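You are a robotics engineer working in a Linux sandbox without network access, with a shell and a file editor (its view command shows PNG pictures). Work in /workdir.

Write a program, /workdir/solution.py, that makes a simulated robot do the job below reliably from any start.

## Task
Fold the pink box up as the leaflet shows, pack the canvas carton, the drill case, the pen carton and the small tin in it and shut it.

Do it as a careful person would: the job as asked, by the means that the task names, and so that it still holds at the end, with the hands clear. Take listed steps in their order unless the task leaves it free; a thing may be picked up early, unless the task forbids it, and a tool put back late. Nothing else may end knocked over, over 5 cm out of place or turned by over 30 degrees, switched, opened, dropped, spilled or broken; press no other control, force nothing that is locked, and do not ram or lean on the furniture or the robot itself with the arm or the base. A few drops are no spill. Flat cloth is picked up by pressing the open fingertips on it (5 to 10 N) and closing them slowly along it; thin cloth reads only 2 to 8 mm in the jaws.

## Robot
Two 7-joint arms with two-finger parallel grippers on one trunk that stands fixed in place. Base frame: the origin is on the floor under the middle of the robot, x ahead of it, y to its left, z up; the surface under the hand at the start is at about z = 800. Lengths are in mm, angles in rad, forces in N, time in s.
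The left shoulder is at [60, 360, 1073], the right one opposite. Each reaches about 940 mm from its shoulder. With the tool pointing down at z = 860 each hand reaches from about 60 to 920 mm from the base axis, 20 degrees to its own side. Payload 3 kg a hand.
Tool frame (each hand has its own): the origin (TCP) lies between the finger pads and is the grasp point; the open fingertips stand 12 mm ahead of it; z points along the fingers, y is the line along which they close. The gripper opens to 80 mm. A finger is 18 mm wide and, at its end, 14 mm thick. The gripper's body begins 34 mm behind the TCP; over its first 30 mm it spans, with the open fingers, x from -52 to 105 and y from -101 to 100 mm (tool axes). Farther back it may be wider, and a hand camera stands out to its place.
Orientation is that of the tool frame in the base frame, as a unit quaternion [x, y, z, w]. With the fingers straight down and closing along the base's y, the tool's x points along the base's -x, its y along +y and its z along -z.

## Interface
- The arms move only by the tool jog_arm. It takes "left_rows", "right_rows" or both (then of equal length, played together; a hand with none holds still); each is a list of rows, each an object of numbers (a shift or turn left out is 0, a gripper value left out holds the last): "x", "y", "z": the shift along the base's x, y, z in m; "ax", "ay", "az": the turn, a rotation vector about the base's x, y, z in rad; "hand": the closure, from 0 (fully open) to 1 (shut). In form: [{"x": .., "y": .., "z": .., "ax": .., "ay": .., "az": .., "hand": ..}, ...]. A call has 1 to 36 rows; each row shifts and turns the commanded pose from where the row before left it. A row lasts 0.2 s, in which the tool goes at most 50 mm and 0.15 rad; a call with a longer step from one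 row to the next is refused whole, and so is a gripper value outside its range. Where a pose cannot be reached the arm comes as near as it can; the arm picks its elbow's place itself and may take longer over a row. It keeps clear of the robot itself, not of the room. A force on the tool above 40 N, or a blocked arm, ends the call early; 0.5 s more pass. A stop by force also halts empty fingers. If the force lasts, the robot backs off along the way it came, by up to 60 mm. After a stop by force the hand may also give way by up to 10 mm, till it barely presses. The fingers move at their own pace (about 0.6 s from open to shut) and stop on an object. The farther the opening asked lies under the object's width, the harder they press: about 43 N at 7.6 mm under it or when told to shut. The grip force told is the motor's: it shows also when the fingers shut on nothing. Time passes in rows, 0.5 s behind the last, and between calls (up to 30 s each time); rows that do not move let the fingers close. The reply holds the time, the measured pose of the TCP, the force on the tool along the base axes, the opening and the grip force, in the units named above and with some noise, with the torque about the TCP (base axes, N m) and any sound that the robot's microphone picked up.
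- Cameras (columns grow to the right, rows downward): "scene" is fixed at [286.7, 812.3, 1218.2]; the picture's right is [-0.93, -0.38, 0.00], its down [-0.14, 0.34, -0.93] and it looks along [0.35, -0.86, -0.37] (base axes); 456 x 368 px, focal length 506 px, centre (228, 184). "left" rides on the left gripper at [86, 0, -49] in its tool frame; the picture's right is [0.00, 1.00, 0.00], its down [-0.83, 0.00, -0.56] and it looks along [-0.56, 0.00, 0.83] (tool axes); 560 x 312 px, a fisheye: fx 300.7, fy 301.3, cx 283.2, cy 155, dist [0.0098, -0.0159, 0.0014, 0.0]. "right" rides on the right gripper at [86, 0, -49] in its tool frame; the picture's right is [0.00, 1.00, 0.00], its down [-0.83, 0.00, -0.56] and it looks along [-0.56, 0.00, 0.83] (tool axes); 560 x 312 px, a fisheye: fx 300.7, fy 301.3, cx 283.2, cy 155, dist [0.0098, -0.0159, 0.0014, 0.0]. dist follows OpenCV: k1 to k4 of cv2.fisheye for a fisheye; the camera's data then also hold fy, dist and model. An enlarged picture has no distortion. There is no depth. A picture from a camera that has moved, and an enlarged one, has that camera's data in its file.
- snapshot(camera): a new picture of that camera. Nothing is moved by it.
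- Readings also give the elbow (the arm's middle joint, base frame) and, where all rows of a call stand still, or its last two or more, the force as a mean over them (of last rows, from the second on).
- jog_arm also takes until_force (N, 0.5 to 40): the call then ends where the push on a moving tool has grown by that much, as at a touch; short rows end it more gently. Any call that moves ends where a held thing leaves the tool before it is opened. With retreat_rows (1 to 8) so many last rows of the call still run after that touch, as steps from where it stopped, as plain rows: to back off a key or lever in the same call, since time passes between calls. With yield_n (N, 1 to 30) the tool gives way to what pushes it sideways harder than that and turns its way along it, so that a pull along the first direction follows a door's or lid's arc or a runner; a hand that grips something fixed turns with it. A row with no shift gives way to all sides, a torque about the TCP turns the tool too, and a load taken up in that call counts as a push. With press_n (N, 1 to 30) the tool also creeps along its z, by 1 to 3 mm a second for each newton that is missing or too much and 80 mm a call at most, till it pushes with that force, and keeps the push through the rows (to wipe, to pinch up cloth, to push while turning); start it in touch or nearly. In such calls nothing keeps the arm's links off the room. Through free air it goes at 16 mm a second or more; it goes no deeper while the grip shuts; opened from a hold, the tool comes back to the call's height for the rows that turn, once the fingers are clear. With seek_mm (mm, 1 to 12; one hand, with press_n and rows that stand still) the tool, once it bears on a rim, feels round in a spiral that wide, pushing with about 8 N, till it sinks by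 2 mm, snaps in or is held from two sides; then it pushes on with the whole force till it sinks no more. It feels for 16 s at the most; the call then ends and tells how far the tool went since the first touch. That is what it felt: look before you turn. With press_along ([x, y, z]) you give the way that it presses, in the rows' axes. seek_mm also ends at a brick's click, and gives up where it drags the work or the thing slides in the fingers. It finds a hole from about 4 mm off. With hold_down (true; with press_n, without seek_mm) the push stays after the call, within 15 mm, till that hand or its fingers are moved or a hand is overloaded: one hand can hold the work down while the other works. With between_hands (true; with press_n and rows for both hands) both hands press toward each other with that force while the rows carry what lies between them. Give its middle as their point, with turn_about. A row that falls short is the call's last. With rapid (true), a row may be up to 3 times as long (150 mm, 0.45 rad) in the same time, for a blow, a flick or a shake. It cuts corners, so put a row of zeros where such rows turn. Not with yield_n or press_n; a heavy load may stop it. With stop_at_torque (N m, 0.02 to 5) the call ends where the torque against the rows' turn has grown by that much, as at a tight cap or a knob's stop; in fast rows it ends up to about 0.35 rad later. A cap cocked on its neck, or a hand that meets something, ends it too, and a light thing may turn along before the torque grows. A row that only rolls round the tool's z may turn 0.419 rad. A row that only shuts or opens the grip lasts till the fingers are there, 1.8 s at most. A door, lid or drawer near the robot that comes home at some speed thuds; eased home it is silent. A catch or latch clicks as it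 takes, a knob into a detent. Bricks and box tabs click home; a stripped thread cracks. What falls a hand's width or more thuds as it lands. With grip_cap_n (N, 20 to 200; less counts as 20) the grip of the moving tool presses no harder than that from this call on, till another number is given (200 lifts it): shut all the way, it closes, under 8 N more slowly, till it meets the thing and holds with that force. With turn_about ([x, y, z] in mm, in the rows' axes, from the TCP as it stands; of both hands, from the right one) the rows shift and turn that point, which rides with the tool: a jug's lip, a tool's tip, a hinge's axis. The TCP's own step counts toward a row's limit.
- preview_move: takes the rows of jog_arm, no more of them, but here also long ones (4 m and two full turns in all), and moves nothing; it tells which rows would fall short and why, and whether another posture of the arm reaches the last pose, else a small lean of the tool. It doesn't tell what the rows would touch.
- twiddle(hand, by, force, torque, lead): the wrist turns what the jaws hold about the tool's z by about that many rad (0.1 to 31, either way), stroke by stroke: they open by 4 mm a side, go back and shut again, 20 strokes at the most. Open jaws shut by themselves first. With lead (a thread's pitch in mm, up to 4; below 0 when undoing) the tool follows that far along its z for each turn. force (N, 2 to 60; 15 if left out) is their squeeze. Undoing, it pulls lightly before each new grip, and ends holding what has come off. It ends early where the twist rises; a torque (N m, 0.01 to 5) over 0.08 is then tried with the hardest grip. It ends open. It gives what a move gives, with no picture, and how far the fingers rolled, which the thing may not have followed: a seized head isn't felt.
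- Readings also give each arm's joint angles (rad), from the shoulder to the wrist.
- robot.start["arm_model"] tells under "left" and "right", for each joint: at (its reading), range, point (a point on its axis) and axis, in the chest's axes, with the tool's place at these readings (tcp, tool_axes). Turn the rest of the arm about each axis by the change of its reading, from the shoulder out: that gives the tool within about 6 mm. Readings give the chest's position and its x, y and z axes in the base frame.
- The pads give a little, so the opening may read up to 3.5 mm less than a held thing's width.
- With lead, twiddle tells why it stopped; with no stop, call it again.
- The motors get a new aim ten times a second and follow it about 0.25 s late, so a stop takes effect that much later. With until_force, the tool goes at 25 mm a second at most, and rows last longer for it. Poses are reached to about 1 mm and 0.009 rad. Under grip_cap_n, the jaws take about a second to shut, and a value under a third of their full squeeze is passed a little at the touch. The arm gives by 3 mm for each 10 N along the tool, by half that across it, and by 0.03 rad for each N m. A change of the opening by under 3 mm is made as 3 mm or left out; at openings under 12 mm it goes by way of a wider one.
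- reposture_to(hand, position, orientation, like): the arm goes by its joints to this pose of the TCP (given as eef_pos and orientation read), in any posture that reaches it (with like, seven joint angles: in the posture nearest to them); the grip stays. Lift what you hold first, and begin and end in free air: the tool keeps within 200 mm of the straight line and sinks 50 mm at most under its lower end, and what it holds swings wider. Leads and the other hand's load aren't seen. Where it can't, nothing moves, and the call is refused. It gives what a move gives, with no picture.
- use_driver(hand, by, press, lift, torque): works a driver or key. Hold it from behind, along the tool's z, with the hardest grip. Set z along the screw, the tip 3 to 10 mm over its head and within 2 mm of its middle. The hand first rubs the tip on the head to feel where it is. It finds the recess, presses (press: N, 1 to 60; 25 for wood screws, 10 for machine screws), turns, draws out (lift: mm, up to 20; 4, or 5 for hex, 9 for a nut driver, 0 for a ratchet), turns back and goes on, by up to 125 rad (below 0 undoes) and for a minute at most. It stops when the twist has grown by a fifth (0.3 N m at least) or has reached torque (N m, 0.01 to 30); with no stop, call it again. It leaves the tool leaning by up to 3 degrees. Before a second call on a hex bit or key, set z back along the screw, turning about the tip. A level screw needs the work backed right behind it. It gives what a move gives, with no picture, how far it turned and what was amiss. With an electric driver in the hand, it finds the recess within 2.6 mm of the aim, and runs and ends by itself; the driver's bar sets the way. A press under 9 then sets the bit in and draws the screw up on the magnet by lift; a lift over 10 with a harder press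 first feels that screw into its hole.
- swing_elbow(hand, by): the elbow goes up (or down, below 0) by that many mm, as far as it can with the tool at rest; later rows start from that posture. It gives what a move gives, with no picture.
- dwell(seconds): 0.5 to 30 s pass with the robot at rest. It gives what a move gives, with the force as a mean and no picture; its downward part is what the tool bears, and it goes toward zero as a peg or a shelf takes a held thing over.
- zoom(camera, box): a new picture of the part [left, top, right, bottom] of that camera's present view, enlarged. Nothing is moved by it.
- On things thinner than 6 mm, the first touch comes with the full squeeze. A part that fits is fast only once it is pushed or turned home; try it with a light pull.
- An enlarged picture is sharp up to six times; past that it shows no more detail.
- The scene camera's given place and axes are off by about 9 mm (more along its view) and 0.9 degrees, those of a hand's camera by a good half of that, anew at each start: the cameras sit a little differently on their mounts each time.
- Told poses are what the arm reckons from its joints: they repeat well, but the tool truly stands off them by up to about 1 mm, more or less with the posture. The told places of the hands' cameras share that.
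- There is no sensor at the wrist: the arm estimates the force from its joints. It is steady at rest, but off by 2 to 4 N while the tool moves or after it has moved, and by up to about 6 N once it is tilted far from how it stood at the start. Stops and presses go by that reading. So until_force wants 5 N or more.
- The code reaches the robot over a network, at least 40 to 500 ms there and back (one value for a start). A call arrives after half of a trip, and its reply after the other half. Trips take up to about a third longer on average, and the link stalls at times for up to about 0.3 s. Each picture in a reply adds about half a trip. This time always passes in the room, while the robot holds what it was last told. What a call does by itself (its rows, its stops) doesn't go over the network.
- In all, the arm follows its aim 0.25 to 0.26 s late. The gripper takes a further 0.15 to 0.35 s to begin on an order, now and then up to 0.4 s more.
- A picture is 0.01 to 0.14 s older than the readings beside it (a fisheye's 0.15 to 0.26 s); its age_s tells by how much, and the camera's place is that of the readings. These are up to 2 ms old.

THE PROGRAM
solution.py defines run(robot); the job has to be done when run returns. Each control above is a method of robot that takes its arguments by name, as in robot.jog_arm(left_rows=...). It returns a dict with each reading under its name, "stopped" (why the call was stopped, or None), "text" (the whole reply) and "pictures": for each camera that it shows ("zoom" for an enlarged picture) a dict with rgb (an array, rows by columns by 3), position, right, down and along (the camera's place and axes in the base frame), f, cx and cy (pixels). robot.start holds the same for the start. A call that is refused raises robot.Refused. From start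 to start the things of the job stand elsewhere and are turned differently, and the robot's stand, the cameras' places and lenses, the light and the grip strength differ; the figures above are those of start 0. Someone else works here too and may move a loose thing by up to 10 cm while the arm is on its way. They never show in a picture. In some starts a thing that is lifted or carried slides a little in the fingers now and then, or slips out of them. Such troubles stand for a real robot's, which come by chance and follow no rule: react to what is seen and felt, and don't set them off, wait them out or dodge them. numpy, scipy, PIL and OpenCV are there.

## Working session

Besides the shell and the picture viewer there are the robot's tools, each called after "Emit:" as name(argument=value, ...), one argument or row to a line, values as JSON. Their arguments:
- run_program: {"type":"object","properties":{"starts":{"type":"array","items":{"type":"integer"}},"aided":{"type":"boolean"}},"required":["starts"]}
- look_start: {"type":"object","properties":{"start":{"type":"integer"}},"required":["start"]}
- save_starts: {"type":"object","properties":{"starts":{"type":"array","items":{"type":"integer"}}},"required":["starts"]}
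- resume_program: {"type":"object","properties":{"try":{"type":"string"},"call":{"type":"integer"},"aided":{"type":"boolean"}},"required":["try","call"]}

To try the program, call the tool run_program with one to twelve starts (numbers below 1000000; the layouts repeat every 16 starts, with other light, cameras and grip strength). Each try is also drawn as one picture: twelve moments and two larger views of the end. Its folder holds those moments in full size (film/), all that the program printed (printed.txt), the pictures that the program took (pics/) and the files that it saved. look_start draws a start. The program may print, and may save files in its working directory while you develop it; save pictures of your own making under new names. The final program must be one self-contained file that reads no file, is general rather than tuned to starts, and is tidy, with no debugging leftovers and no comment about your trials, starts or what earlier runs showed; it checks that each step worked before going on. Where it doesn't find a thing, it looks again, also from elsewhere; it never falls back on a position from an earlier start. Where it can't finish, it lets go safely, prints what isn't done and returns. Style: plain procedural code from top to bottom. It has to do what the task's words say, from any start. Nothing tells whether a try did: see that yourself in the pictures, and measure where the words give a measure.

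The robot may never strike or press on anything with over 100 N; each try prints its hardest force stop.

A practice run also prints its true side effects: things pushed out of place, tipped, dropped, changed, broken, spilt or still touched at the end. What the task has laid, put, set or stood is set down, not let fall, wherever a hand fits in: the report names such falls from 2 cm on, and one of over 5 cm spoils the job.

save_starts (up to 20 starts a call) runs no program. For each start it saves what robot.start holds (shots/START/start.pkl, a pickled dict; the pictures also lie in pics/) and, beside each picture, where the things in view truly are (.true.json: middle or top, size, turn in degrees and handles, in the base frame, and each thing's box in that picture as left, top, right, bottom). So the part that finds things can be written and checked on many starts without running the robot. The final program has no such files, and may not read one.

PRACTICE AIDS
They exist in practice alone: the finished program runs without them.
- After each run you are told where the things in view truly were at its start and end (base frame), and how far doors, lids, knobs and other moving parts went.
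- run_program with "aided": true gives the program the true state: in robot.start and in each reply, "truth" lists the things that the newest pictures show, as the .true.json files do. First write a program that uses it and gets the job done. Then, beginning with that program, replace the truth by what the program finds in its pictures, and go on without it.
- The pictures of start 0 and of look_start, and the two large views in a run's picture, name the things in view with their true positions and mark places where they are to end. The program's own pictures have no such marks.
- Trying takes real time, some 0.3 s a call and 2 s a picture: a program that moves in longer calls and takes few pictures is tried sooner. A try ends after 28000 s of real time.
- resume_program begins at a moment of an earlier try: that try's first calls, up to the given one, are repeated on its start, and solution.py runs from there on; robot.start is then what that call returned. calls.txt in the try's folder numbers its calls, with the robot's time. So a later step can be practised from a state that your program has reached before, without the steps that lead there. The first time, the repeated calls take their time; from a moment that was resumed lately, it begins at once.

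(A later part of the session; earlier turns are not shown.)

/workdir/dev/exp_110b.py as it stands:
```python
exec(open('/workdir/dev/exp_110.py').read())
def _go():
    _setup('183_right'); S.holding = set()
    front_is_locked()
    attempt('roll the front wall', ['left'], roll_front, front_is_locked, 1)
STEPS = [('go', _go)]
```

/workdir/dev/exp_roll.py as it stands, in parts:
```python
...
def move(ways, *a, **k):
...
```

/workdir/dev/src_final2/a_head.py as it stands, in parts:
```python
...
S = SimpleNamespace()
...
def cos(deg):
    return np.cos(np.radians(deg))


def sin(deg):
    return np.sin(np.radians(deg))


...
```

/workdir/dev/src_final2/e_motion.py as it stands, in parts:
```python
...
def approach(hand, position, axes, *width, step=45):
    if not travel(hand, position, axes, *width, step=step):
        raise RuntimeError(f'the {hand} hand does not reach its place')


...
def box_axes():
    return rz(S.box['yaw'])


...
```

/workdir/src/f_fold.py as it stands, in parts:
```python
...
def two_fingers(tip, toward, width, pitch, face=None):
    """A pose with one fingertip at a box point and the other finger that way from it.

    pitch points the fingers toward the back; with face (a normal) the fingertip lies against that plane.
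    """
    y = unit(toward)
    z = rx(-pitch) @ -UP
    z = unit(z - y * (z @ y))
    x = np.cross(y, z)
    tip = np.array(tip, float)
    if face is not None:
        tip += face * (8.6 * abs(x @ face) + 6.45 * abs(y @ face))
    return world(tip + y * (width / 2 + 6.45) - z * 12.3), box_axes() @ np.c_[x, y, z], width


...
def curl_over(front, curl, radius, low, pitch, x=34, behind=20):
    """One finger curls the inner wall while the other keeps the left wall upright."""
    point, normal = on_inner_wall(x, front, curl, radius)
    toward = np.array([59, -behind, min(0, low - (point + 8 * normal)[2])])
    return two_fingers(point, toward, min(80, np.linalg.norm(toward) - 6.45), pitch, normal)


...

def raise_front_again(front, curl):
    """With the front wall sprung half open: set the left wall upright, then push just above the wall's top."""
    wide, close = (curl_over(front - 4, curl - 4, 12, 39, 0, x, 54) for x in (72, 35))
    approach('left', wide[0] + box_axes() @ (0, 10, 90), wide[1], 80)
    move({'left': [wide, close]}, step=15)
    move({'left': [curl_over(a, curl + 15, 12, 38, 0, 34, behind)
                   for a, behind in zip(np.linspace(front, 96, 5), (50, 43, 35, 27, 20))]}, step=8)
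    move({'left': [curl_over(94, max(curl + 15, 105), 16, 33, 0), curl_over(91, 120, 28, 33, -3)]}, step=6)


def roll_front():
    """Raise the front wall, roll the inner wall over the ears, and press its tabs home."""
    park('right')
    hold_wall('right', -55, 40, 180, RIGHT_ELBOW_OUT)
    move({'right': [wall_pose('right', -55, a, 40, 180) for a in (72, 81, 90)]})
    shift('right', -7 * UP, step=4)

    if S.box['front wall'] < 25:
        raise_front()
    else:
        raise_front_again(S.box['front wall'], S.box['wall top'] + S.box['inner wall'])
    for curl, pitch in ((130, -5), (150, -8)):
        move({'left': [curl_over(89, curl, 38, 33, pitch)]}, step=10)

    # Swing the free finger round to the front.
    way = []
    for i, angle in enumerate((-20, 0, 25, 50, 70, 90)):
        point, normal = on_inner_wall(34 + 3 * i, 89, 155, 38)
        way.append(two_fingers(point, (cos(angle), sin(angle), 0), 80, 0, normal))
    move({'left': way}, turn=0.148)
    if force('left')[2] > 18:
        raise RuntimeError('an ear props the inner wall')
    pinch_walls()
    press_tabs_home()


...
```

```bash
cd /workdir && sed -E 's/ J \[[^]]*\]//g; s/<_go//' runs/073_start110/log.txt | cut -c1-150 | tail -n +2 | grep -v 'park\|take_post\|look_at'
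```

```text
@ 3 r box 520.0,-273.2,60.6 cov 0.99 err 2.0,-1.2,-0.4 FW=46(48) wt=55(45) iw=35(44) lw=65(64) rw=66(65)
# 6 travel<approach  r [-126.   -55.5  128.9] F [1.9 0.5 2.2] w 50.0
# 8 hold_wall<roll_front  r [-108.   -54.6   37.6] F [0.6 0.  3.1] w 50.0
# 9 hold_wall<roll_front  r [-107.6  -54.5   37.5] F [0.6 0.2 3.7] w 3.1
# 10 roll_front  r [-91.  -55.6  40.9] F [0.7 0.3 0.6] w 3.1
T box [0.1 2.4 2.5] yaw 0 tilt 0 FW=48 wt=45 iw=44 rw=90 rfe=89 rw 3.1
# 14 roll_front  r [-91.  -55.2  40.8] F [-5.3  1.1 22.2] w 3.1
T box [0.1 2.4 1.5] yaw 0 tilt 0 FW=48 wt=45 iw=44 rw=90 rfe=89 rw 3.1
# 18 travel<approach  l [105.7 107.9 147.1] F [-0.7  2.7 -1.3] w 79.6
# 19 raise_front_again<roll_front  l [70.2 98.6 57.3] F [2.7 8.5 2.5] w 75.1
T box [-0.4  3.2  1.5] yaw 0 tilt 0 FW=48 wt=57 iw=49 lw=92 rw=90 lfe=88 rfe=89 rw 3.1
# 23 raise_front_again<roll_front  l [70.8 56.8 56.7] F [-1.2  6.6  4.3] w 60.5
T box [-0.3  1.   1.5] yaw 0 tilt 0 FW=62 wt=62 iw=56 lw=92 rw=91 lfe=89 rfe=98 rw 3.1
# 27 raise_front_again<roll_front  l [71.2 45.9 55.9] F [-4.2  9.7 14.5] w 58.8
T box [-1.2  0.5  1.5] yaw -1 tilt 0 FW=69 wt=57 iw=60 lw=92 rw=92 lfe=89 rfe=114 rw 3.1
# 31 roll_front  l [69.1 39.6 59.4] F [-3.9 12.5 25.9] w 56.4
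T box [-0.7 -0.4  1.5] yaw -1 tilt 0 FW=76 wt=57 iw=56 lw=92 rw=92 lfe=89 rfe=120 rw 3.1
# 35 roll_front  l [67.2 39.1 63.3] F [ 3.7  5.3 29.5] w 55.4
T box [-1.2  0.5  1.5] yaw -1 tilt 0 FW=76 wt=56 iw=57 lw=92 rw=92 lfe=89 rfe=120 rw 3.1
# 39 roll_front  l [49.2 99.1 62.2] F [ 8.2  5.6 32.9] w 79.9
T box [-1.2  0.5  1.5] yaw 0 tilt 0 FW=75 wt=56 iw=58 lw=87 rw=92 lfe=88 rfe=118 rw 3.1
P roll the front wall: an ear props the inner wall
# 43 back_off  l [49.2 99.4 62.1] F [ 8.   5.5 33.3] w 79.9
# 44 back_off  l [ 49.3 110.8 151.8] F [ 0.6  3.8 -1.5] w 79.9
# 49 release_wall<front_is_locked  r [-90.7 -56.   39.6] F [1.2 0.1 1.1] w 39.8
# 50 release_wall<front_is_locked  r [-91.3 -54.1 123.2] F [ 0.1  0.1 -0.4] w 39.8
@ 52 r box 522.3,-269.5,61.0 cov 1.00 err 2.3,-0.5,0.0 FW=50(50) iw=47(49) lw=69(68) rw=66(65)
P Stopped: could not roll the front wall.  Not done: go.
# 53 back_off<let_go  l [569.7 457.  300.8] F [-0.5  0.4  2.6] w 79.9
# 54 back_off<let_go  l [569.8 457.5 410.2] F [-0.5  3.   0.1] w 79.9
# 56 back_off<let_go  r [-33.   -6.7 308.2] F [0.6 1.  0.8] w 79.9
# 57 back_off<let_go  r [-27.7 -16.1 417.3] F [-0.1  0.5  1.2] w 79.9
== end call 59
```

```bash
cd /workdir && python - <<'EOF'
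import sys
sys.path.insert(0,'dev')
from ed import sub,between
s=open('src/f_fold.py').read()
a=s.index('def raise_front_again'); b=s.index('def roll_front')
s=s[:a]+'''def raise_front_again(front):
    """With the front wall sprung half open: set the left wall upright, push the front wall up, go over its top."""
    def flank_at(y, z, x=34):
        behind = np.clip(y - 66, 20, 58)
        aside = min(59, np.sqrt(85 ** 2 - behind ** 2))
        toward = np.array([aside, -behind, min(0, 38 - z)])
        return two_fingers((x + 59 - aside, y, z), toward, min(80, np.linalg.norm(toward) - 6.45), 0, (0, 1, 0))

    def at_top(angle, x=34):
        return flank_at(88 + 53.2 * cos(angle), 53.2 * sin(angle) - 6, x)

    wide = at_top(front - 6, 72)
    approach('left', wide[0] + box_axes() @ (0, 10, 90), wide[1], 80)
    move({'left': [wide, at_top(front - 6, 35)]}, step=15)
    for angle in np.linspace(front, 94, 5):
        move({'left': [at_top(angle)]}, step=8)
    move({'left': [flank_at(y, z) for y, z in ((83, 54), (77, 57), (66, 56))]}, step=4)
    move({'left': [curl_over(91, 120, 28, 33, -3)]}, step=6)


'''+s[b:]
s=s.replace("raise_front_again(S.box['front wall'], S.box['wall top'] + S.box['inner wall'])","raise_front_again(S.box['front wall'])")
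s=s.replace("        tip += face * (8.6","        tip += np.array(face) * (8.6")
open('src/f_fold.py','w').write(s)
EOF
EXP=dev/exp_110b.py python dev/build.py dev 5 5
```

```text
(no output)
```

Emit:
resume_program(
  try="066_start110",
  call=228,
  aided=true,
)

```text
start 110: the program ran to its end; ended at 414 s after 62 calls; force stops 1, the hardest at 40 N; side effects: none; picture: runs/074_start110/film.png
truly, at the start (base frame, mm): pink box middle [692.0, -353.0, 801.0], turned 160.0 degrees; canvas carton middle [629.0, 250.0, 810.0], turned 89.0 degrees; pink box inside top [692.0, -355.0, 803.0], turned 160.0 degrees; drill case middle [542.0, 27.0, 810.0], turned -104.0 degrees; pen carton middle [657.0, -50.0, 809.0], turned -88.0 degrees; small tin middle [545.0, 156.0, 809.0], turned -130.0 degrees; pink box right side middle [581.0, -314.0, 801.0], turned to 0.0 degrees (shut 90.0, open 0.0); pink box right back ear middle [543.0, -420.0, 801.0], turned to 0.0 degrees (shut 90.0, open 0.0); pink box right front ear middle [619.0, -208.0, 801.0], turned to -0.0 degrees (shut 90.0, open 0.0); leaflet middle [794.0, 136.0, 933.0], turned -91.0 degrees; pink box right lid wing middle [515.0, -529.0, 801.0], turned to 0.0 degrees (shut 90.0, open 0.0); pink box back wall middle [654.0, -460.0, 801.0], turned to -0.0 degrees (shut 90.0, open 0.0); pink box front wall middle [730.0, -247.0, 801.0], turned to -0.0 degrees (shut 90.0, open 0.0); pink box lid middle [618.0, -562.0, 801.0], turned to 0.0 degrees (shut 90.0, open 0.0); pink box wall top middle [740.0, -219.0, 801.0], turned to -0.0 degrees (shut 90.0, open 0.0); pink box inner wall middle [750.0, -191.0, 801.0], turned to -0.0 degrees (shut 90.0, open 0.0)
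truly, at the end (base frame, mm): pink box middle [532.0, -283.0, 802.0], turned -121.0 degrees; canvas carton middle [629.0, 250.0, 810.0], turned 89.0 degrees; pink box inside top [533.0, -284.0, 803.0], turned -121.0 degrees; drill case middle [542.0, 27.0, 810.0], turned -104.0 degrees; pen carton middle [657.0, -50.0, 809.0], turned -88.0 degrees; small tin middle [545.0, 156.0, 809.0], turned -130.0 degrees; pink box right back ear middle [564.0, -392.0, 838.0], turned to 88.4 degrees (shut 90.0, open 0.0); pink box right side middle [479.0, -371.0, 826.0], turned to 64.8 degrees (shut 90.0, open 0.0); pink box right front ear middle [420.0, -305.0, 838.0], turned to 88.6 degrees (shut 90.0, open 0.0); pink box inner wall middle [450.0, -234.0, 862.0], turned to 48.4 degrees (shut 90.0, open 0.0); pink box right lid wing middle [669.0, -491.0, 802.0], turned to 1.4 degrees (shut 90.0, open 0.0); pink box wall top middle [430.0, -222.0, 847.0], turned to 51.7 degrees (shut 90.0, open 0.0); pink box back wall middle [629.0, -341.0, 802.0], turned to -0.0 degrees (shut 90.0, open 0.0); pink box front wall middle [443.0, -230.0, 822.0], turned to 51.6 degrees (shut 90.0, open 0.0); pink box left back ear middle [644.0, -262.0, 838.0], turned to 84.6 degrees (shut 90.0, open 0.0); pink box lid middle [721.0, -397.0, 801.0], turned to 0.0 degrees (shut 90.0, open 0.0)
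truly, parts that move: pink box right side turns from 90 (shut) to 0 (open) degrees: 0 at the start, 0 to 92 on the way, 64.8 at the end; pink box right back ear turns from 90 (shut) to 0 (open) degrees: 0 at the start, 0 to 88.5 on the way, 88.4 at the end; pink box right front ear turns from 90 (shut) to 0 (open) degrees: -0 at the start, -0 to 92.1 on the way, 88.6 at the end; pink box right lid wing turns from 90 (shut) to 0 (open) degrees: 0 at the start, 0 to 1.4 on the way, 1.4 at the end; pink box back wall turns from 90 (shut) to 0 (open) degrees: -0 at the start, -0.1 to 0.3 on the way, -0 at the end; pink box front wall turns from 90 (shut) to 0 (open) degrees: -0 at the start, -0 to 90.6 on the way, 51.6 at the end; pink box lid turns from 90 (shut) to 0 (open) degrees: 0 at the start, 0 to 0.1 on the way, 0 at the end; pink box wall top turns from 90 (shut) to 0 (open) degrees: -0 at the start, -0 to 52.8 on the way, 51.7 at the end
roll the front wall: stopped in row 4 (left hand): the force on the tool passed its limit at 40 N (the readings are from after the stop); the commanded pose is now the measured one
Stopped: could not roll the front wall.  Not done: go.
```

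```bash
cd /workdir && sed -E 's/ J \[[^]]*\]//g; s/<_go//; s/<roll_front//' runs/074_start110/log.txt | cut -c1-150 | tail -n +2 | grep -v 'park\|take_post\|look_at\|# .*press_tabs\|hold_wall'
```

```text
@ 3 r box 520.2,-272.6,60.5 cov 0.99 err 2.2,-0.6,-0.5 FW=46(48) wt=55(45) iw=35(44) lw=66(64) rw=65(65)
# 6 travel<approach  r [-126.2  -55.5  129.2] F [0.4 0.9 2.1] w 50.0
# 10 roll_front  r [-92.  -56.   41.1] F [ 0.1 -0.4  1.3] w 3.1
T box [-0.5  2.2  2.5] yaw 1 tilt 0 FW=48 wt=45 iw=44 rw=90 rfe=89 rw 3.1
# 14 roll_front  r [-91.4 -55.9  40.9] F [-2.5 -2.1 18.4] w 3.1
T box [-0.5  2.2  1.5] yaw 1 tilt 0 FW=48 wt=45 iw=44 rw=90 rfe=89 rw 3.1
# 18 travel<approach  l [103.9 118.2 131.2] F [-1.2  3.6  0.8] w 79.6
# 19 raise_front_again  l [ 69.2 109.4  41. ] F [0.6 7.8 3.3] w 77.2
T box [-0.5  2.2  1.5] yaw 1 tilt 0 FW=49 wt=53 iw=48 lw=92 rw=90 lfe=89 rfe=89 rw 3.1
# 23 raise_front_again  l [ 68.1 105.8  44.4] F [0.1 8.1 0.7] w 76.8
T box [-0.5  2.2  3.5] yaw 1 tilt 1 FW=49 wt=53 iw=48 lw=92 rw=91 lfe=89 rfe=89 rw 3.1
# 27 raise_front_again  l [ 67.1 101.   50.4] F [-0.6  2.9  0. ] w 71.4
T box [-1.   3.1  4.5] yaw 1 tilt 2 FW=60 wt=53 iw=48 lw=92 rw=92 lfe=89 rfe=89 rw 3.1
# 31 raise_front_again  l [67.4 95.7 52.6] F [0.3 5.9 0.1] w 64.9
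T box [-1.   3.1  4.5] yaw 1 tilt 2 FW=73 wt=53 iw=48 lw=92 rw=92 lfe=89 rfe=89 rw 3.1
# 35 raise_front_again  l [68.4 90.2 53.8] F [-1.6  3.2 -1.3] w 60.5
T box [-0.5  2.2  4.5] yaw 1 tilt 2 FW=84 wt=53 iw=48 lw=91 rw=92 lfe=89 rfe=90 rw 3.1
# 39 raise_front_again  l [69.3 85.5 53.9] F [-6.3 13.6  0.1] w 56.4
T box [ 0.1 -0.9  4.5] yaw -0 tilt 2 FW=90 wt=53 iw=48 lw=92 rw=92 lfe=92 rfe=92 rw 3.1
# 43 raise_front_again  l [75.3 69.8 55.6] F [-10.   25.3   3. ] w 57.8
T box [ -0.2 -12.5   5.5] yaw -4 tilt 2 FW=91 wt=53 iw=48 lw=92 rw=92 lfe=92 rfe=92 rw 3.4
! 47 raise_front_again  l [78.7 51.6 51. ] F [-2.8  4.5  4.3] w 59.5 stopped in row 4 (left hand): the force on the tool passed its limit at 40 N (the
P roll the front wall: stopped in row 4 (left hand): the force on the tool passed its limit at 40 N (the readings are from after the stop); the comman
# 48 back_off  l [78.6 51.6 51. ] F [-2.8  5.4  5.3] w 58.8
# 49 back_off  l [ 89.6  44.4 159. ] F [ 1.4  1.2 -0.7] w 60.2
# 52 release_wall<front_is_locked  r [-101.3  -64.4   38.8] F [1.2 0.1 1.8] w 39.8
# 53 release_wall<front_is_locked  r [-101.1  -63.2  128.5] F [ 0.1 -0.4  0.1] w 39.8
@ 55 r box 533.3,-283.6,59.3 cov 0.98 err 1.3,-0.6,0.3 FW=51(52) iw=44(48) lw=66(65) rw=66(65)
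P Stopped: could not roll the front wall.  Not done: go.
# 56 back_off<let_go  l [562.9 488.1 299.8] F [ 0.5  3.3 -1.6] w 79.9
# 57 back_off<let_go  l [562.6 488.1 410.2] F [0.2 1.3 0.6] w 79.9
# 59 back_off<let_go  r [-25.2  10.1 308.6] F [0.5 0.5 0.4] w 79.9
# 60 back_off<let_go  r [-20.5   1.5 416.9] F [1.5 1.2 0.1] w 79.9
== end call 62
```

```bash
cd /workdir && wc -l src/*.py && cat src/f_fold.py
```

```text
   59 src/a_head.py
   84 src/b_model.py
  229 src/c_vision.py
  115 src/d_find.py
  205 src/e_motion.py
  449 src/f_fold.py
  314 src/g_pack.py
  139 src/h_lid.py
   41 src/z_run.py
 1635 total

# ---------------------------------------------------------------- first look round

def find_blank():
    """Search the table for the flat blank."""
    flat = {name: 0. for name in PANELS if name != 'floor'}
    for x, y in ((420, -380), (520, -250), (520, -520), (380, -100)):
        travel('right', np.array([x, y, 1130.]), DOWN, 80)
        pic = take_picture('right')
        state, score = search(pic, pink(pic)[1], box_faces, dict(flat, x=x + 250., y=float(y)), (260, 300),
                              np.arange(-180, 180, 4), 3, 5)
        if score > 0.6:
            S.box = fit([(pic, pink(pic)[0])], box_faces, state, dict(x=20, y=20, yaw=5), (10, 6, 4))[0]
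            return pic
    raise RuntimeError('the pink box is not to be seen')


def mount_spread(hand):
    return {(hand, i): 8 if i < 3 else 0.7 for i in range(6)}


def feel_table():
    """The table's height, from a touch on the blank's floor."""
    spot = world((30, 0, 15.3))
    approach('right', spot + 30 * UP, DOWN, 0)
    if shift('right', -50 * UP, step=5, until_force=7):
        S.table = measured('right')[0][2] - 15.5
    shift('right', 60 * UP)


def calibrate_right():
    """The blank, seen from several sides, shows how the camera sits on the hand."""
    for _ in range(3):
        S.mount['right'] = np.zeros(6)
        find_blank()
        feel_table()
        pics = [find_blank()]
        pics += [look_at('right', world((0, -70, 0)), yaw, distance, tilt)
                 for yaw, distance, tilt in ((70, 400, 10), (0, 300, 5), (-70, 400, 10))]
        S.box, share = fit([(pic, pink(pic)[0]) for pic in pics], box_faces, S.box,
                           {'x': 30, 'y': 30, 'yaw': 10, **mount_spread('right')}, (16, 10, 6, 4, 3, 3))
        if share > 0.85:
            return pics[0]
    raise RuntimeError("the right hand's pictures do not agree")


def survey():
    """Calibrate, find the table's edge, the leaflet and the four things, and choose where to work."""
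    park('left')
    overview = calibrate_right()
    for x, y in ((450, -50), (420, 20), (480, -120)):
        travel('right', np.array([x, y, 1130.]), DOWN, 80)
        pic = take_picture('right')
        score, edge, slope = find_table_edge([overview, pic], (S.box['x'], S.box['y']))
        S.leaflet = find_leaflet(pic, edge)
        if score > 0.14 and S.leaflet:
            break
    else:
        raise RuntimeError("the table's edge or the leaflet is not to be seen")
    S.edge = edge + slope * (-270 - S.box['y'])
    found = {name: find_item(pic, name, (S.edge + 110, 80), (130, 330)) for name in ITEMS}
    S.items = {name: state for name, state in found.items() if state}
    nearest = min([item_corners(name, state)[:, 1].min() for name, state in S.items.items()] + [S.leaflet[1] + 20])
    S.lane = min(-270, nearest - 165)
    S.free_y = min(nearest, S.leaflet[1])


# ---------------------------------------------------------------- laying the blank at the table's edge

def drag_blank(spot, by, twist):
    """Press the open fingertips on the blank at a spot, and drag it by a shift and a twist."""
    yaw = wrap(S.box['yaw'] + twist / 2, 180) - twist / 2
    start, axes = world((*spot, 15.3)), rz(yaw) @ DOWN
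    approach('right', start + 40 * UP, axes, 80)
    move({'right': [(start + 3 * UP, axes)]})
    pressed = start - (10 if twist else 7.5) * UP
    move({'right': [(pressed, axes)]}, step=6)
    if abs(measured('right')[0][2] - start[2]) < 2:
        move({'right': [(pressed + np.r_[by, 0], rz(twist) @ axes)]}, step=7, turn=0.08)
    shift('right', 40 * UP, step=15)


def lay_blank():
    """Turn the blank, well away from the other things, till its front part hangs over the table's edge."""
    middle, pivot = (0, -75), (-85, -113.5)
    goal = np.array([S.edge + 3, S.lane])
    turning_place = np.array([S.edge + 85, min(S.free_y - 385, S.lane - 85)])
    for _ in range(24):
        see_box()
        twist = wrap(90 - S.box['yaw'])
        miss = goal - world((0, 0, 0))[:2]
        if np.linalg.norm(miss) < 6 and abs(twist) < 2.5:
            return
        spot, now = pivot, world((*pivot, 0))[:2]
        by = (turning_place if abs(twist) > 35 else goal + (rz(90) @ (*pivot, 0))[:2]) - now
        if abs(twist) > 35 and (by[1] < -35 or abs(by[0]) > 40):
            spot, twist = middle, 0
            by[0] = np.clip(by[0], -max(40, -by[1] / 2), max(40, -by[1] / 2))
        by *= 1.1 * min(1, 90 / np.linalg.norm(by))
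        try:
            drag_blank(spot, by, np.clip(1.2 * twist, -25, 25))
< truncated lines 176-189 >
... pic in pics], box_faces, S.box, mount_spread('left'),
                    (16, 10, 6, 4, 3, 3))[1]
        park('left')
        if share > 0.8:
            return
    raise RuntimeError("the left hand's pictures do not agree")


# ---------------------------------------------------------------- folding a panel that hangs over the edge

def clamp_and_fold(name, crease, length, top):
    """Take the panel by its free edge, swing it well past upright so that the crease sets, and let go."""
    hinge, outward = world((*crease, 1.5)), box_axes() @ (*PANELS[name][2], 0)
    side = np.sign(np.cross(UP, outward) @ (1, -0.3, 0))

    def on_panel(angle, radius):
        along, across = outward * cos(angle) + UP * sin(angle), UP * cos(angle) - outward * sin(angle)
        return hinge + radius * along, np.c_[np.cross(side * across, -along), side * across, -along]

    radius = length - 0.7
    begin = S.box[name]
    if begin < 14:
        # The jaws come slanting, as the hand's body has no room for more, and wedge the edge between them.
        begin, wedge = 30, 11
        axes = on_panel(begin, 0)[1]
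        bite = hinge + length * outward - 1.5 * UP + side * axes[:, 1] * wedge / 2 + 0.7 * axes[:, 2]
        approach('right', bite + 40 * outward + 90 * UP, axes, 50)
        move({'right': [(bite + 35 * outward + 10 * UP, axes), (bite, axes)]}, step=35)
        set_jaws('right', wedge + 2)
    else:
        begin = max(begin, 30)
        position, axes = on_panel(begin, radius + 40)
        approach('right', position + 60 * UP, axes, 50)
        move({'right': [(position, axes)]})
    move({'right': [on_panel(begin, radius)]}, step=10)
    set_jaws('right', 0)
    if opening('right') < 1:
        raise RuntimeError('the jaws have missed the card')
    move({'right': [on_panel(a, radius) for a in np.linspace(begin, top, 14)[1:]]}, turn=0.148)
    move({'right': [on_panel(a, radius) for a in np.linspace(top, 75, 8)[1:]]}, turn=0.148)
    set_jaws('right', 30)
    position, axes = S.aim['right']
    move({'right': [(position - 40 * axes[:, 2], axes), (position + 90 * UP, on_panel(90, radius)[1])]})
    S.box[name] = 65.


def fold_panel(name, crease, length, top):
    attempt(f'fold the {name}', ['right'], lambda: clamp_and_fold(name, crease, length, top),
            lambda: crease_within(name, 50, 100, at=(0, min(crease[1] + 110, -40), 0)))


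def fold_side_walls():
    see_box()
    for side in ('right', 'left'):
        fold_panel(side + ' wall', (SIDE[side] * 91.5, 68), 53.25, 130)


# ---------------------------------------------------------------- ears

def leaning(side, lean):
    """Hand axes for a side wall: the jaws across it, the hand leaning outward, the camera toward the front."""
    return box_axes() @ ry(SIDE[side] * lean) @ rz(-90) @ DOWN


def wall_pose(side, y, angle, radius=46, spin=0):
    position = world((SIDE[side] * (91.5 + radius * cos(angle)), y, 1.5 + radius * sin(angle)))
    return position, leaning(side, 90 - angle) @ rz(spin)


def hold_wall(side, y, radius=46, spin=0, posture=None):
    """The hand of that side takes hold of its side wall."""
    position, axes = wall_pose(side, y, np.clip(S.box[side + ' wall'], 66, 90), radius, spin)
    approach(side, position - 45 * axes[:, 2] + 50 * UP, axes, 50)
    if posture:
        take_posture(side, posture)
    move({side: [(position - 45 * axes[:, 2], axes), (position, axes)]}, step=25)
    set_jaws(side, 0)
    if not 1 < opening(side) < 5:
        back_off(side)
        raise RuntimeError(f'the {side} hand has missed its wall')
    S.holding.add(side)


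def release_wall(hand):
    if hand in S.holding:
        S.holding.discard(hand)
        set_jaws(hand, 40)
        position, axes = S.aim[hand]
        move({hand: [(position - 40 * axes[:, 2], axes), (position - 40 * axes[:, 2] + 50 * UP, axes)]})


def push_ear(side, end):
    """While the other hand holds the box, swing the ear right round with shut fingers, so that its crease sets."""
    other = 'left' if side == 'right' else 'right'
    s, e = SIDE[side], 1 if end == 'front' else -1
    if other not in S.holding:
        hold_wall(other, -10 * e if other == 'left' else 0)
    release_wall(side)
    stretch = np.linalg.norm(world((s * 138, e * 125, 0))[:2] - SHOULDER[side])
    axes = ry(-np.clip((stretch - 760) / 3, 0, 20)) @ leaning(side, 10)

    def beside(angle, gap=14, z=42):
        x, y = 106 - 42 * sin(angle) + gap * cos(angle), 83.3 + 42 * cos(angle) + gap * sin(angle)
        return world((s * x, e * y, z)), axes

    approach(side, *beside(0, 32, 122), 0)
    move({side: [beside(0, 32)]})
    move({side: [beside(a) for a in np.linspace(0, 178, 13)]})
    move({side: [beside(a) for a in np.linspace(178, 60, 5)] + [beside(60, z=130)]})
    S.box.update({f'{side} {end} ear': 90., side + ' wall': 56., other + ' wall': 69.})


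def ear_is_in(side, end):
    """A back ear has to stand nearly square, as one that sticks out keeps the back wall from rising."""
    name = f'{side} {end} ear'
    pic = see_box({name: np.arange(0, 121, 6), side + ' wall': np.arange(40, 91, 5)}, side,
                  (SIDE[side] * 150, 50 if end == 'front' else -70, 0), 320)
    S.box[name] = find_ear(pic, S.box, name)
    return S.box[name] > (83 if end == 'back' else 76)


def fold_ears():
    for side, end in (('right', 'front'), ('left', 'front'), ('left', 'back'), ('right', 'back')):
        attempt(f'fold the {side} {end} ear', [side], lambda: push_ear(side, end), lambda: ear_is_in(side, end), 4)


# ---------------------------------------------------------------- the front wall and the inner wall

def two_fingers(tip, toward, width, pitch, face=None):
    """A pose with one fingertip at a box point and the other finger that way from it.

    pitch points the fingers toward the back; with face (a normal) the fingertip lies against that plane.
    """
    y = unit(toward)
    z = rx(-pitch) @ -UP
    z = unit(z - y * (z @ y))
    x = np.cross(y, z)
    tip = np.array(tip, float)
    if face is not None:
        tip += np.array(face) * (8.6 * abs(x @ face) + 6.45 * abs(y @ face))
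    return world(tip + y * (width / 2 + 6.45) - z * 12.3), box_axes() @ np.c_[x, y, z], width


def on_inner_wall(x, front, curl, radius):
    """A point on the outside of the inner wall, and the normal there, as it is curled over the front wall."""
    def ray(angle):
        return np.array([0, cos(angle), sin(angle)])

    top = min(0.85 * curl, 90)
    point = np.array([x, 86.5, 1.5]) + 53.2 * ray(front) + 6.6 * ray(front + top) + (radius - 6.6) * ray(front + curl)
    return point + 1.5 * ray(front + curl - 90), ray(front + curl - 90)


def curl_over(front, curl, radius, low, pitch, x=34, behind=20):
    """One finger curls the inner wall while the other keeps the left wall upright."""
    point, normal = on_inner_wall(x, front, curl, radius)
    toward = np.array([59, -behind, min(0, low - (point + 8 * normal)[2])])
    return two_fingers(point, toward, min(80, np.linalg.norm(toward) - 6.45), pitch, normal)


def raise_front():
    """Get one finger under the overhanging inner wall, sweep it up with the front wall and curl it over."""
    approach('left', *two_fingers((57, 222, 110), (58, -10, -20), 80, 25))
    move({'left': [two_fingers(tip, (58, -10, -20), 80, 25)
                   for tip in ((57, 222, 20), (57, 215, -25), (57, 196, -25))]})
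    move({'left': [two_fingers((57, 86.5 + r * cos(a), 1.5 + r * sin(a)), (58, -10 - a / 9, -20 - a / 9), 80, 25)
                   for a, r in ((5, 101), (20, 98), (35, 95), (50, 92), (65, 90))]}, step=15)
    point, normal = on_inner_wall(57, 88, 5, 36)
    move({'left': [two_fingers(point, (58, -20, -44), 80, 10, normal)]}, step=15)
    for step in ((90, 15, 36, 42, 10), (90, 45, 40, 39, 5), (90, 70, 44, 36, 0),
                 (88, 82, 40, 33, 0), (88, 92, 38, 33, 0), (89, 110, 38, 33, 0)):
        move({'left': [curl_over(*step)]}, step=10)


def raise_front_again(front):
    """With the front wall sprung half open: set the left wall upright, push the front wall up, go over its top."""
    def flank_at(y, z, x=34):
        behind = np.clip(y - 66, 20, 58)
        aside = min(59, np.sqrt(85 ** 2 - behind ** 2))
        toward = np.array([aside, -behind, min(0, 38 - z)])
        return two_fingers((x + 59 - aside, y, z), toward, min(80, np.linalg.norm(toward) - 6.45), 0, (0, 1, 0))

    def at_top(angle, x=34):
        return flank_at(88 + 53.2 * cos(angle), 53.2 * sin(angle) - 6, x)

    wide = at_top(front - 6, 72)
    approach('left', wide[0] + box_axes() @ (0, 10, 90), wide[1], 80)
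    move({'left': [wide, at_top(front - 6, 35)]}, step=15)
    for angle in np.linspace(front, 94, 5):
        move({'left': [at_top(angle)]}, step=8)
    move({'left': [flank_at(y, z) for y, z in ((83, 54), (77, 57), (66, 56))]}, step=4)
    move({'left': [curl_over(91, 120, 28, 33, -3)]}, step=6)


def roll_front():
    """Raise the front wall, roll the inner wall over the ears, and press its tabs home."""
    park('right')
    hold_wall('right', -55, 40, 180, RIGHT_ELBOW_OUT)
    move({'right': [wall_pose('right', -55, a, 40, 180) for a in (72, 81, 90)]})
    shift('right', -7 * UP, step=4)

    if S.box['front wall'] < 25:
        raise_front()
    else:
        raise_front_again(S.box['front wall'])
    for curl, pitch in ((130, -5), (150, -8)):
        move({'left': [curl_over(89, curl, 38, 33, pitch)]}, step=10)

    # Swing the free finger round to the front.
    way = []
    for i, angle in enumerate((-20, 0, 25, 50, 70, 90)):
        point, normal = on_inner_wall(34 + 3 * i, 89, 155, 38)
        way.append(two_fingers(point, (cos(angle), sin(angle), 0), 80, 0, normal))
    move({'left': way}, turn=0.148)
    if force('left')[2] > 18:
        raise RuntimeError('an ear props the inner wall')
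    pinch_walls()
    press_tabs_home()


def pinch_walls():
    """In short steps, as the jaws lag: the outer finger backs the front wall, then the inner one goes low."""
    for y, z, width, lean in ((60.5, 30, 69, 1), (59, 28, 58, 3), (56.5, 26, 47, 5), (52.5, 22.5, 38, 7),
                              (49, 18, 38, 9), (55.5, 14, 24, 9)):
        move({'left': [two_fingers((49, y, z), (0, cos(lean), sin(lean)), width, 0)]})


def press_tabs_home():
    """The inner finger keeps the inner wall over its slots while the palm presses on the wall's top."""
    middle, heard = 83.2, S.clicks
    for push in (1.5, 3, 0, 4):
        move({'left': [two_fingers((49, middle - 11.2, 15), (0, cos(9), sin(9)), 3.5, 0)]})
        set_jaws('left', 0)
        for lean in (0, -5, 2):
            move({'left': [two_fingers((49, middle - 11.2, 15), (0, cos(lean), sin(lean)), 9.6, 0)[:2]]}, turn=0.08)
        middle = in_box(measured('left')[0])[1]
        set_jaws('left', 13)
        for z in (14, 10, 6, 2, -1, -3, -5):
            move({'left': [two_fingers((49, middle - 11.2 + push, z), (0, cos(3), sin(3)), 13, 0)[:2]]}, step=4)
            if z < 0 and force('left')[2] > 18:
                break
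        if S.clicks > heard and in_box(measured('left')[0])[2] < 24.5:
            break
    set_jaws('left', 40)
    shift('left', 55 * UP)
    shift('left', box_axes() @ (90, 0, 60))


def front_is_locked():
    park('left')
    release_wall('right')
    names = ('front wall', 'wall top', 'inner wall', 'left wall', 'right wall')
    guesses = [dict(zip(names, map(float, angles)))
               for angles in ((90, 90, 90, 90, 90), (52, 55, 43, 65, 65), (52, 55, 13, 65, 65), (0, 0, 0, 65, 65))]
    see_box({name: np.arange(0, 96, 5) for name in names if name != 'wall top'}, guesses=guesses)
    return min(S.box[name] for name in ('front wall', 'left wall', 'right wall')) > 82


def fold_front():
    release_wall('left')
    park('left')
    stretch = np.hypot(S.edge + 35 - SHOULDER['left'][0], S.lane - SHOULDER['left'][1])
    place_tray(35 - np.clip(1.5 * (stretch - 835), 0, 30), 60, (0, -60, 0))
    attempt('roll the front wall', ['left'], roll_front, front_is_locked)
    S.box.update({name: 90. for name in PANELS if name.endswith(('ear', 'wall', 'top')) and name != 'back wall'})


# ---------------------------------------------------------------- the lid's wings and flap

def slide_tray(x, y, yaw):
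    """Move the tray over the table by its right wall."""
    hold_wall('right', -30, 40, 180)
    position, axes = measured('right')
    position, axes = in_box(position), box_axes().T @ axes
    begin = np.array([S.box['x'], S.box['y'], S.box['yaw']])
    way = []
    for t in np.linspace(0, 1, 13):
        S.box.update(zip(('x', 'y', 'yaw'), begin + t * (np.array([x, y, yaw]) - begin)))
        way.append((world(position), box_axes() @ axes))
    move({'right': way}, step=25, turn=0.1)
    release_wall('right')


def place_tray(inset, yaw, at, slack=8):
    def is_there():
        see_box(at=at)
        return np.hypot(S.box['x'] - S.edge - inset, S.box['y'] - S.lane) < slack and abs(S.box['yaw'] - yaw) < 4

    if not is_there():
        attempt('move the tray', ['right'], lambda: slide_tray(S.edge + inset, S.lane, yaw), is_there)


def flatten_wing(side):
    """One finger holds the lid down while the other lays the wing flat on it, so that the wing then stays upright."""
    hinge, outward = world((SIDE[side] * 86.7, -237, 0)), box_axes() @ (SIDE[side], 0, 0)
    anchor = -61

    def pad_at(x, z, lift, roll=None, width=None):
        if roll is None:
            roll, width = heading((x - anchor, z - 3)), np.hypot(x - anchor, z - 3) - 12.9
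        across, along = outward * cos(roll) + UP * sin(roll), outward * sin(roll) - UP * cos(roll)
        y = across * np.sign(np.cross(outward, -UP) @ (-1, -0.5, 0))
        position = hinge + outward * x + UP * (z + lift) - across * width / 2 - along * 12.3
        return position, np.c_[np.cross(y, along), y, along], width

    approach('right', *pad_at(30, 18, 70))
    move({'right': [pad_at(30, 18, 3)]})
    move({'right': [pad_at(30, 18, -10)]}, step=5)
    press = np.clip(10 + (22 - force('right')[2]) / 2, 7, 14)
    arc = ((21, 21), (12, 25), (4, 27), (-4, 27), (-12, 25), (-20, 21), (-26, 15), (-30, 10), (-31, 7.5))
    move({'right': [pad_at(x, z, -press) for x, z in arc]}, step=2.5, turn=0.04)
    rise = ((-30, 9), (-27, 18), (-17, 33), (-2, 43), (8, 60))
    move({'right': [pad_at(x, z, 0, 0, 17)[:2] for x, z in rise]}, step=8)
    shift('right', 50 * UP)
    S.box[side + ' wing'] = 92.


def fold_wings():
    place_tray(195, -90, (0, -130, 0))
    for side in HANDS:
        fold_panel(side + ' wing', (SIDE[side] * 86.7, -260), 44, 124)


def fold_flap():
    place_tray(97, -25, (0, -130, 0))
    fold_panel('flap', (0, -303), 44, 124)


def set_wings():
    place_tray(100, 0, (0, -130, 0))
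    for side in HANDS:
        attempt(f'set the {side} wing upright', ['right'], lambda: flatten_wing(side),
                lambda: crease_within(side + ' wing', 85, 110, at=(0, -150, 0), distance=360,
                                      tilt=24 - 10 * SIDE[side]))
```

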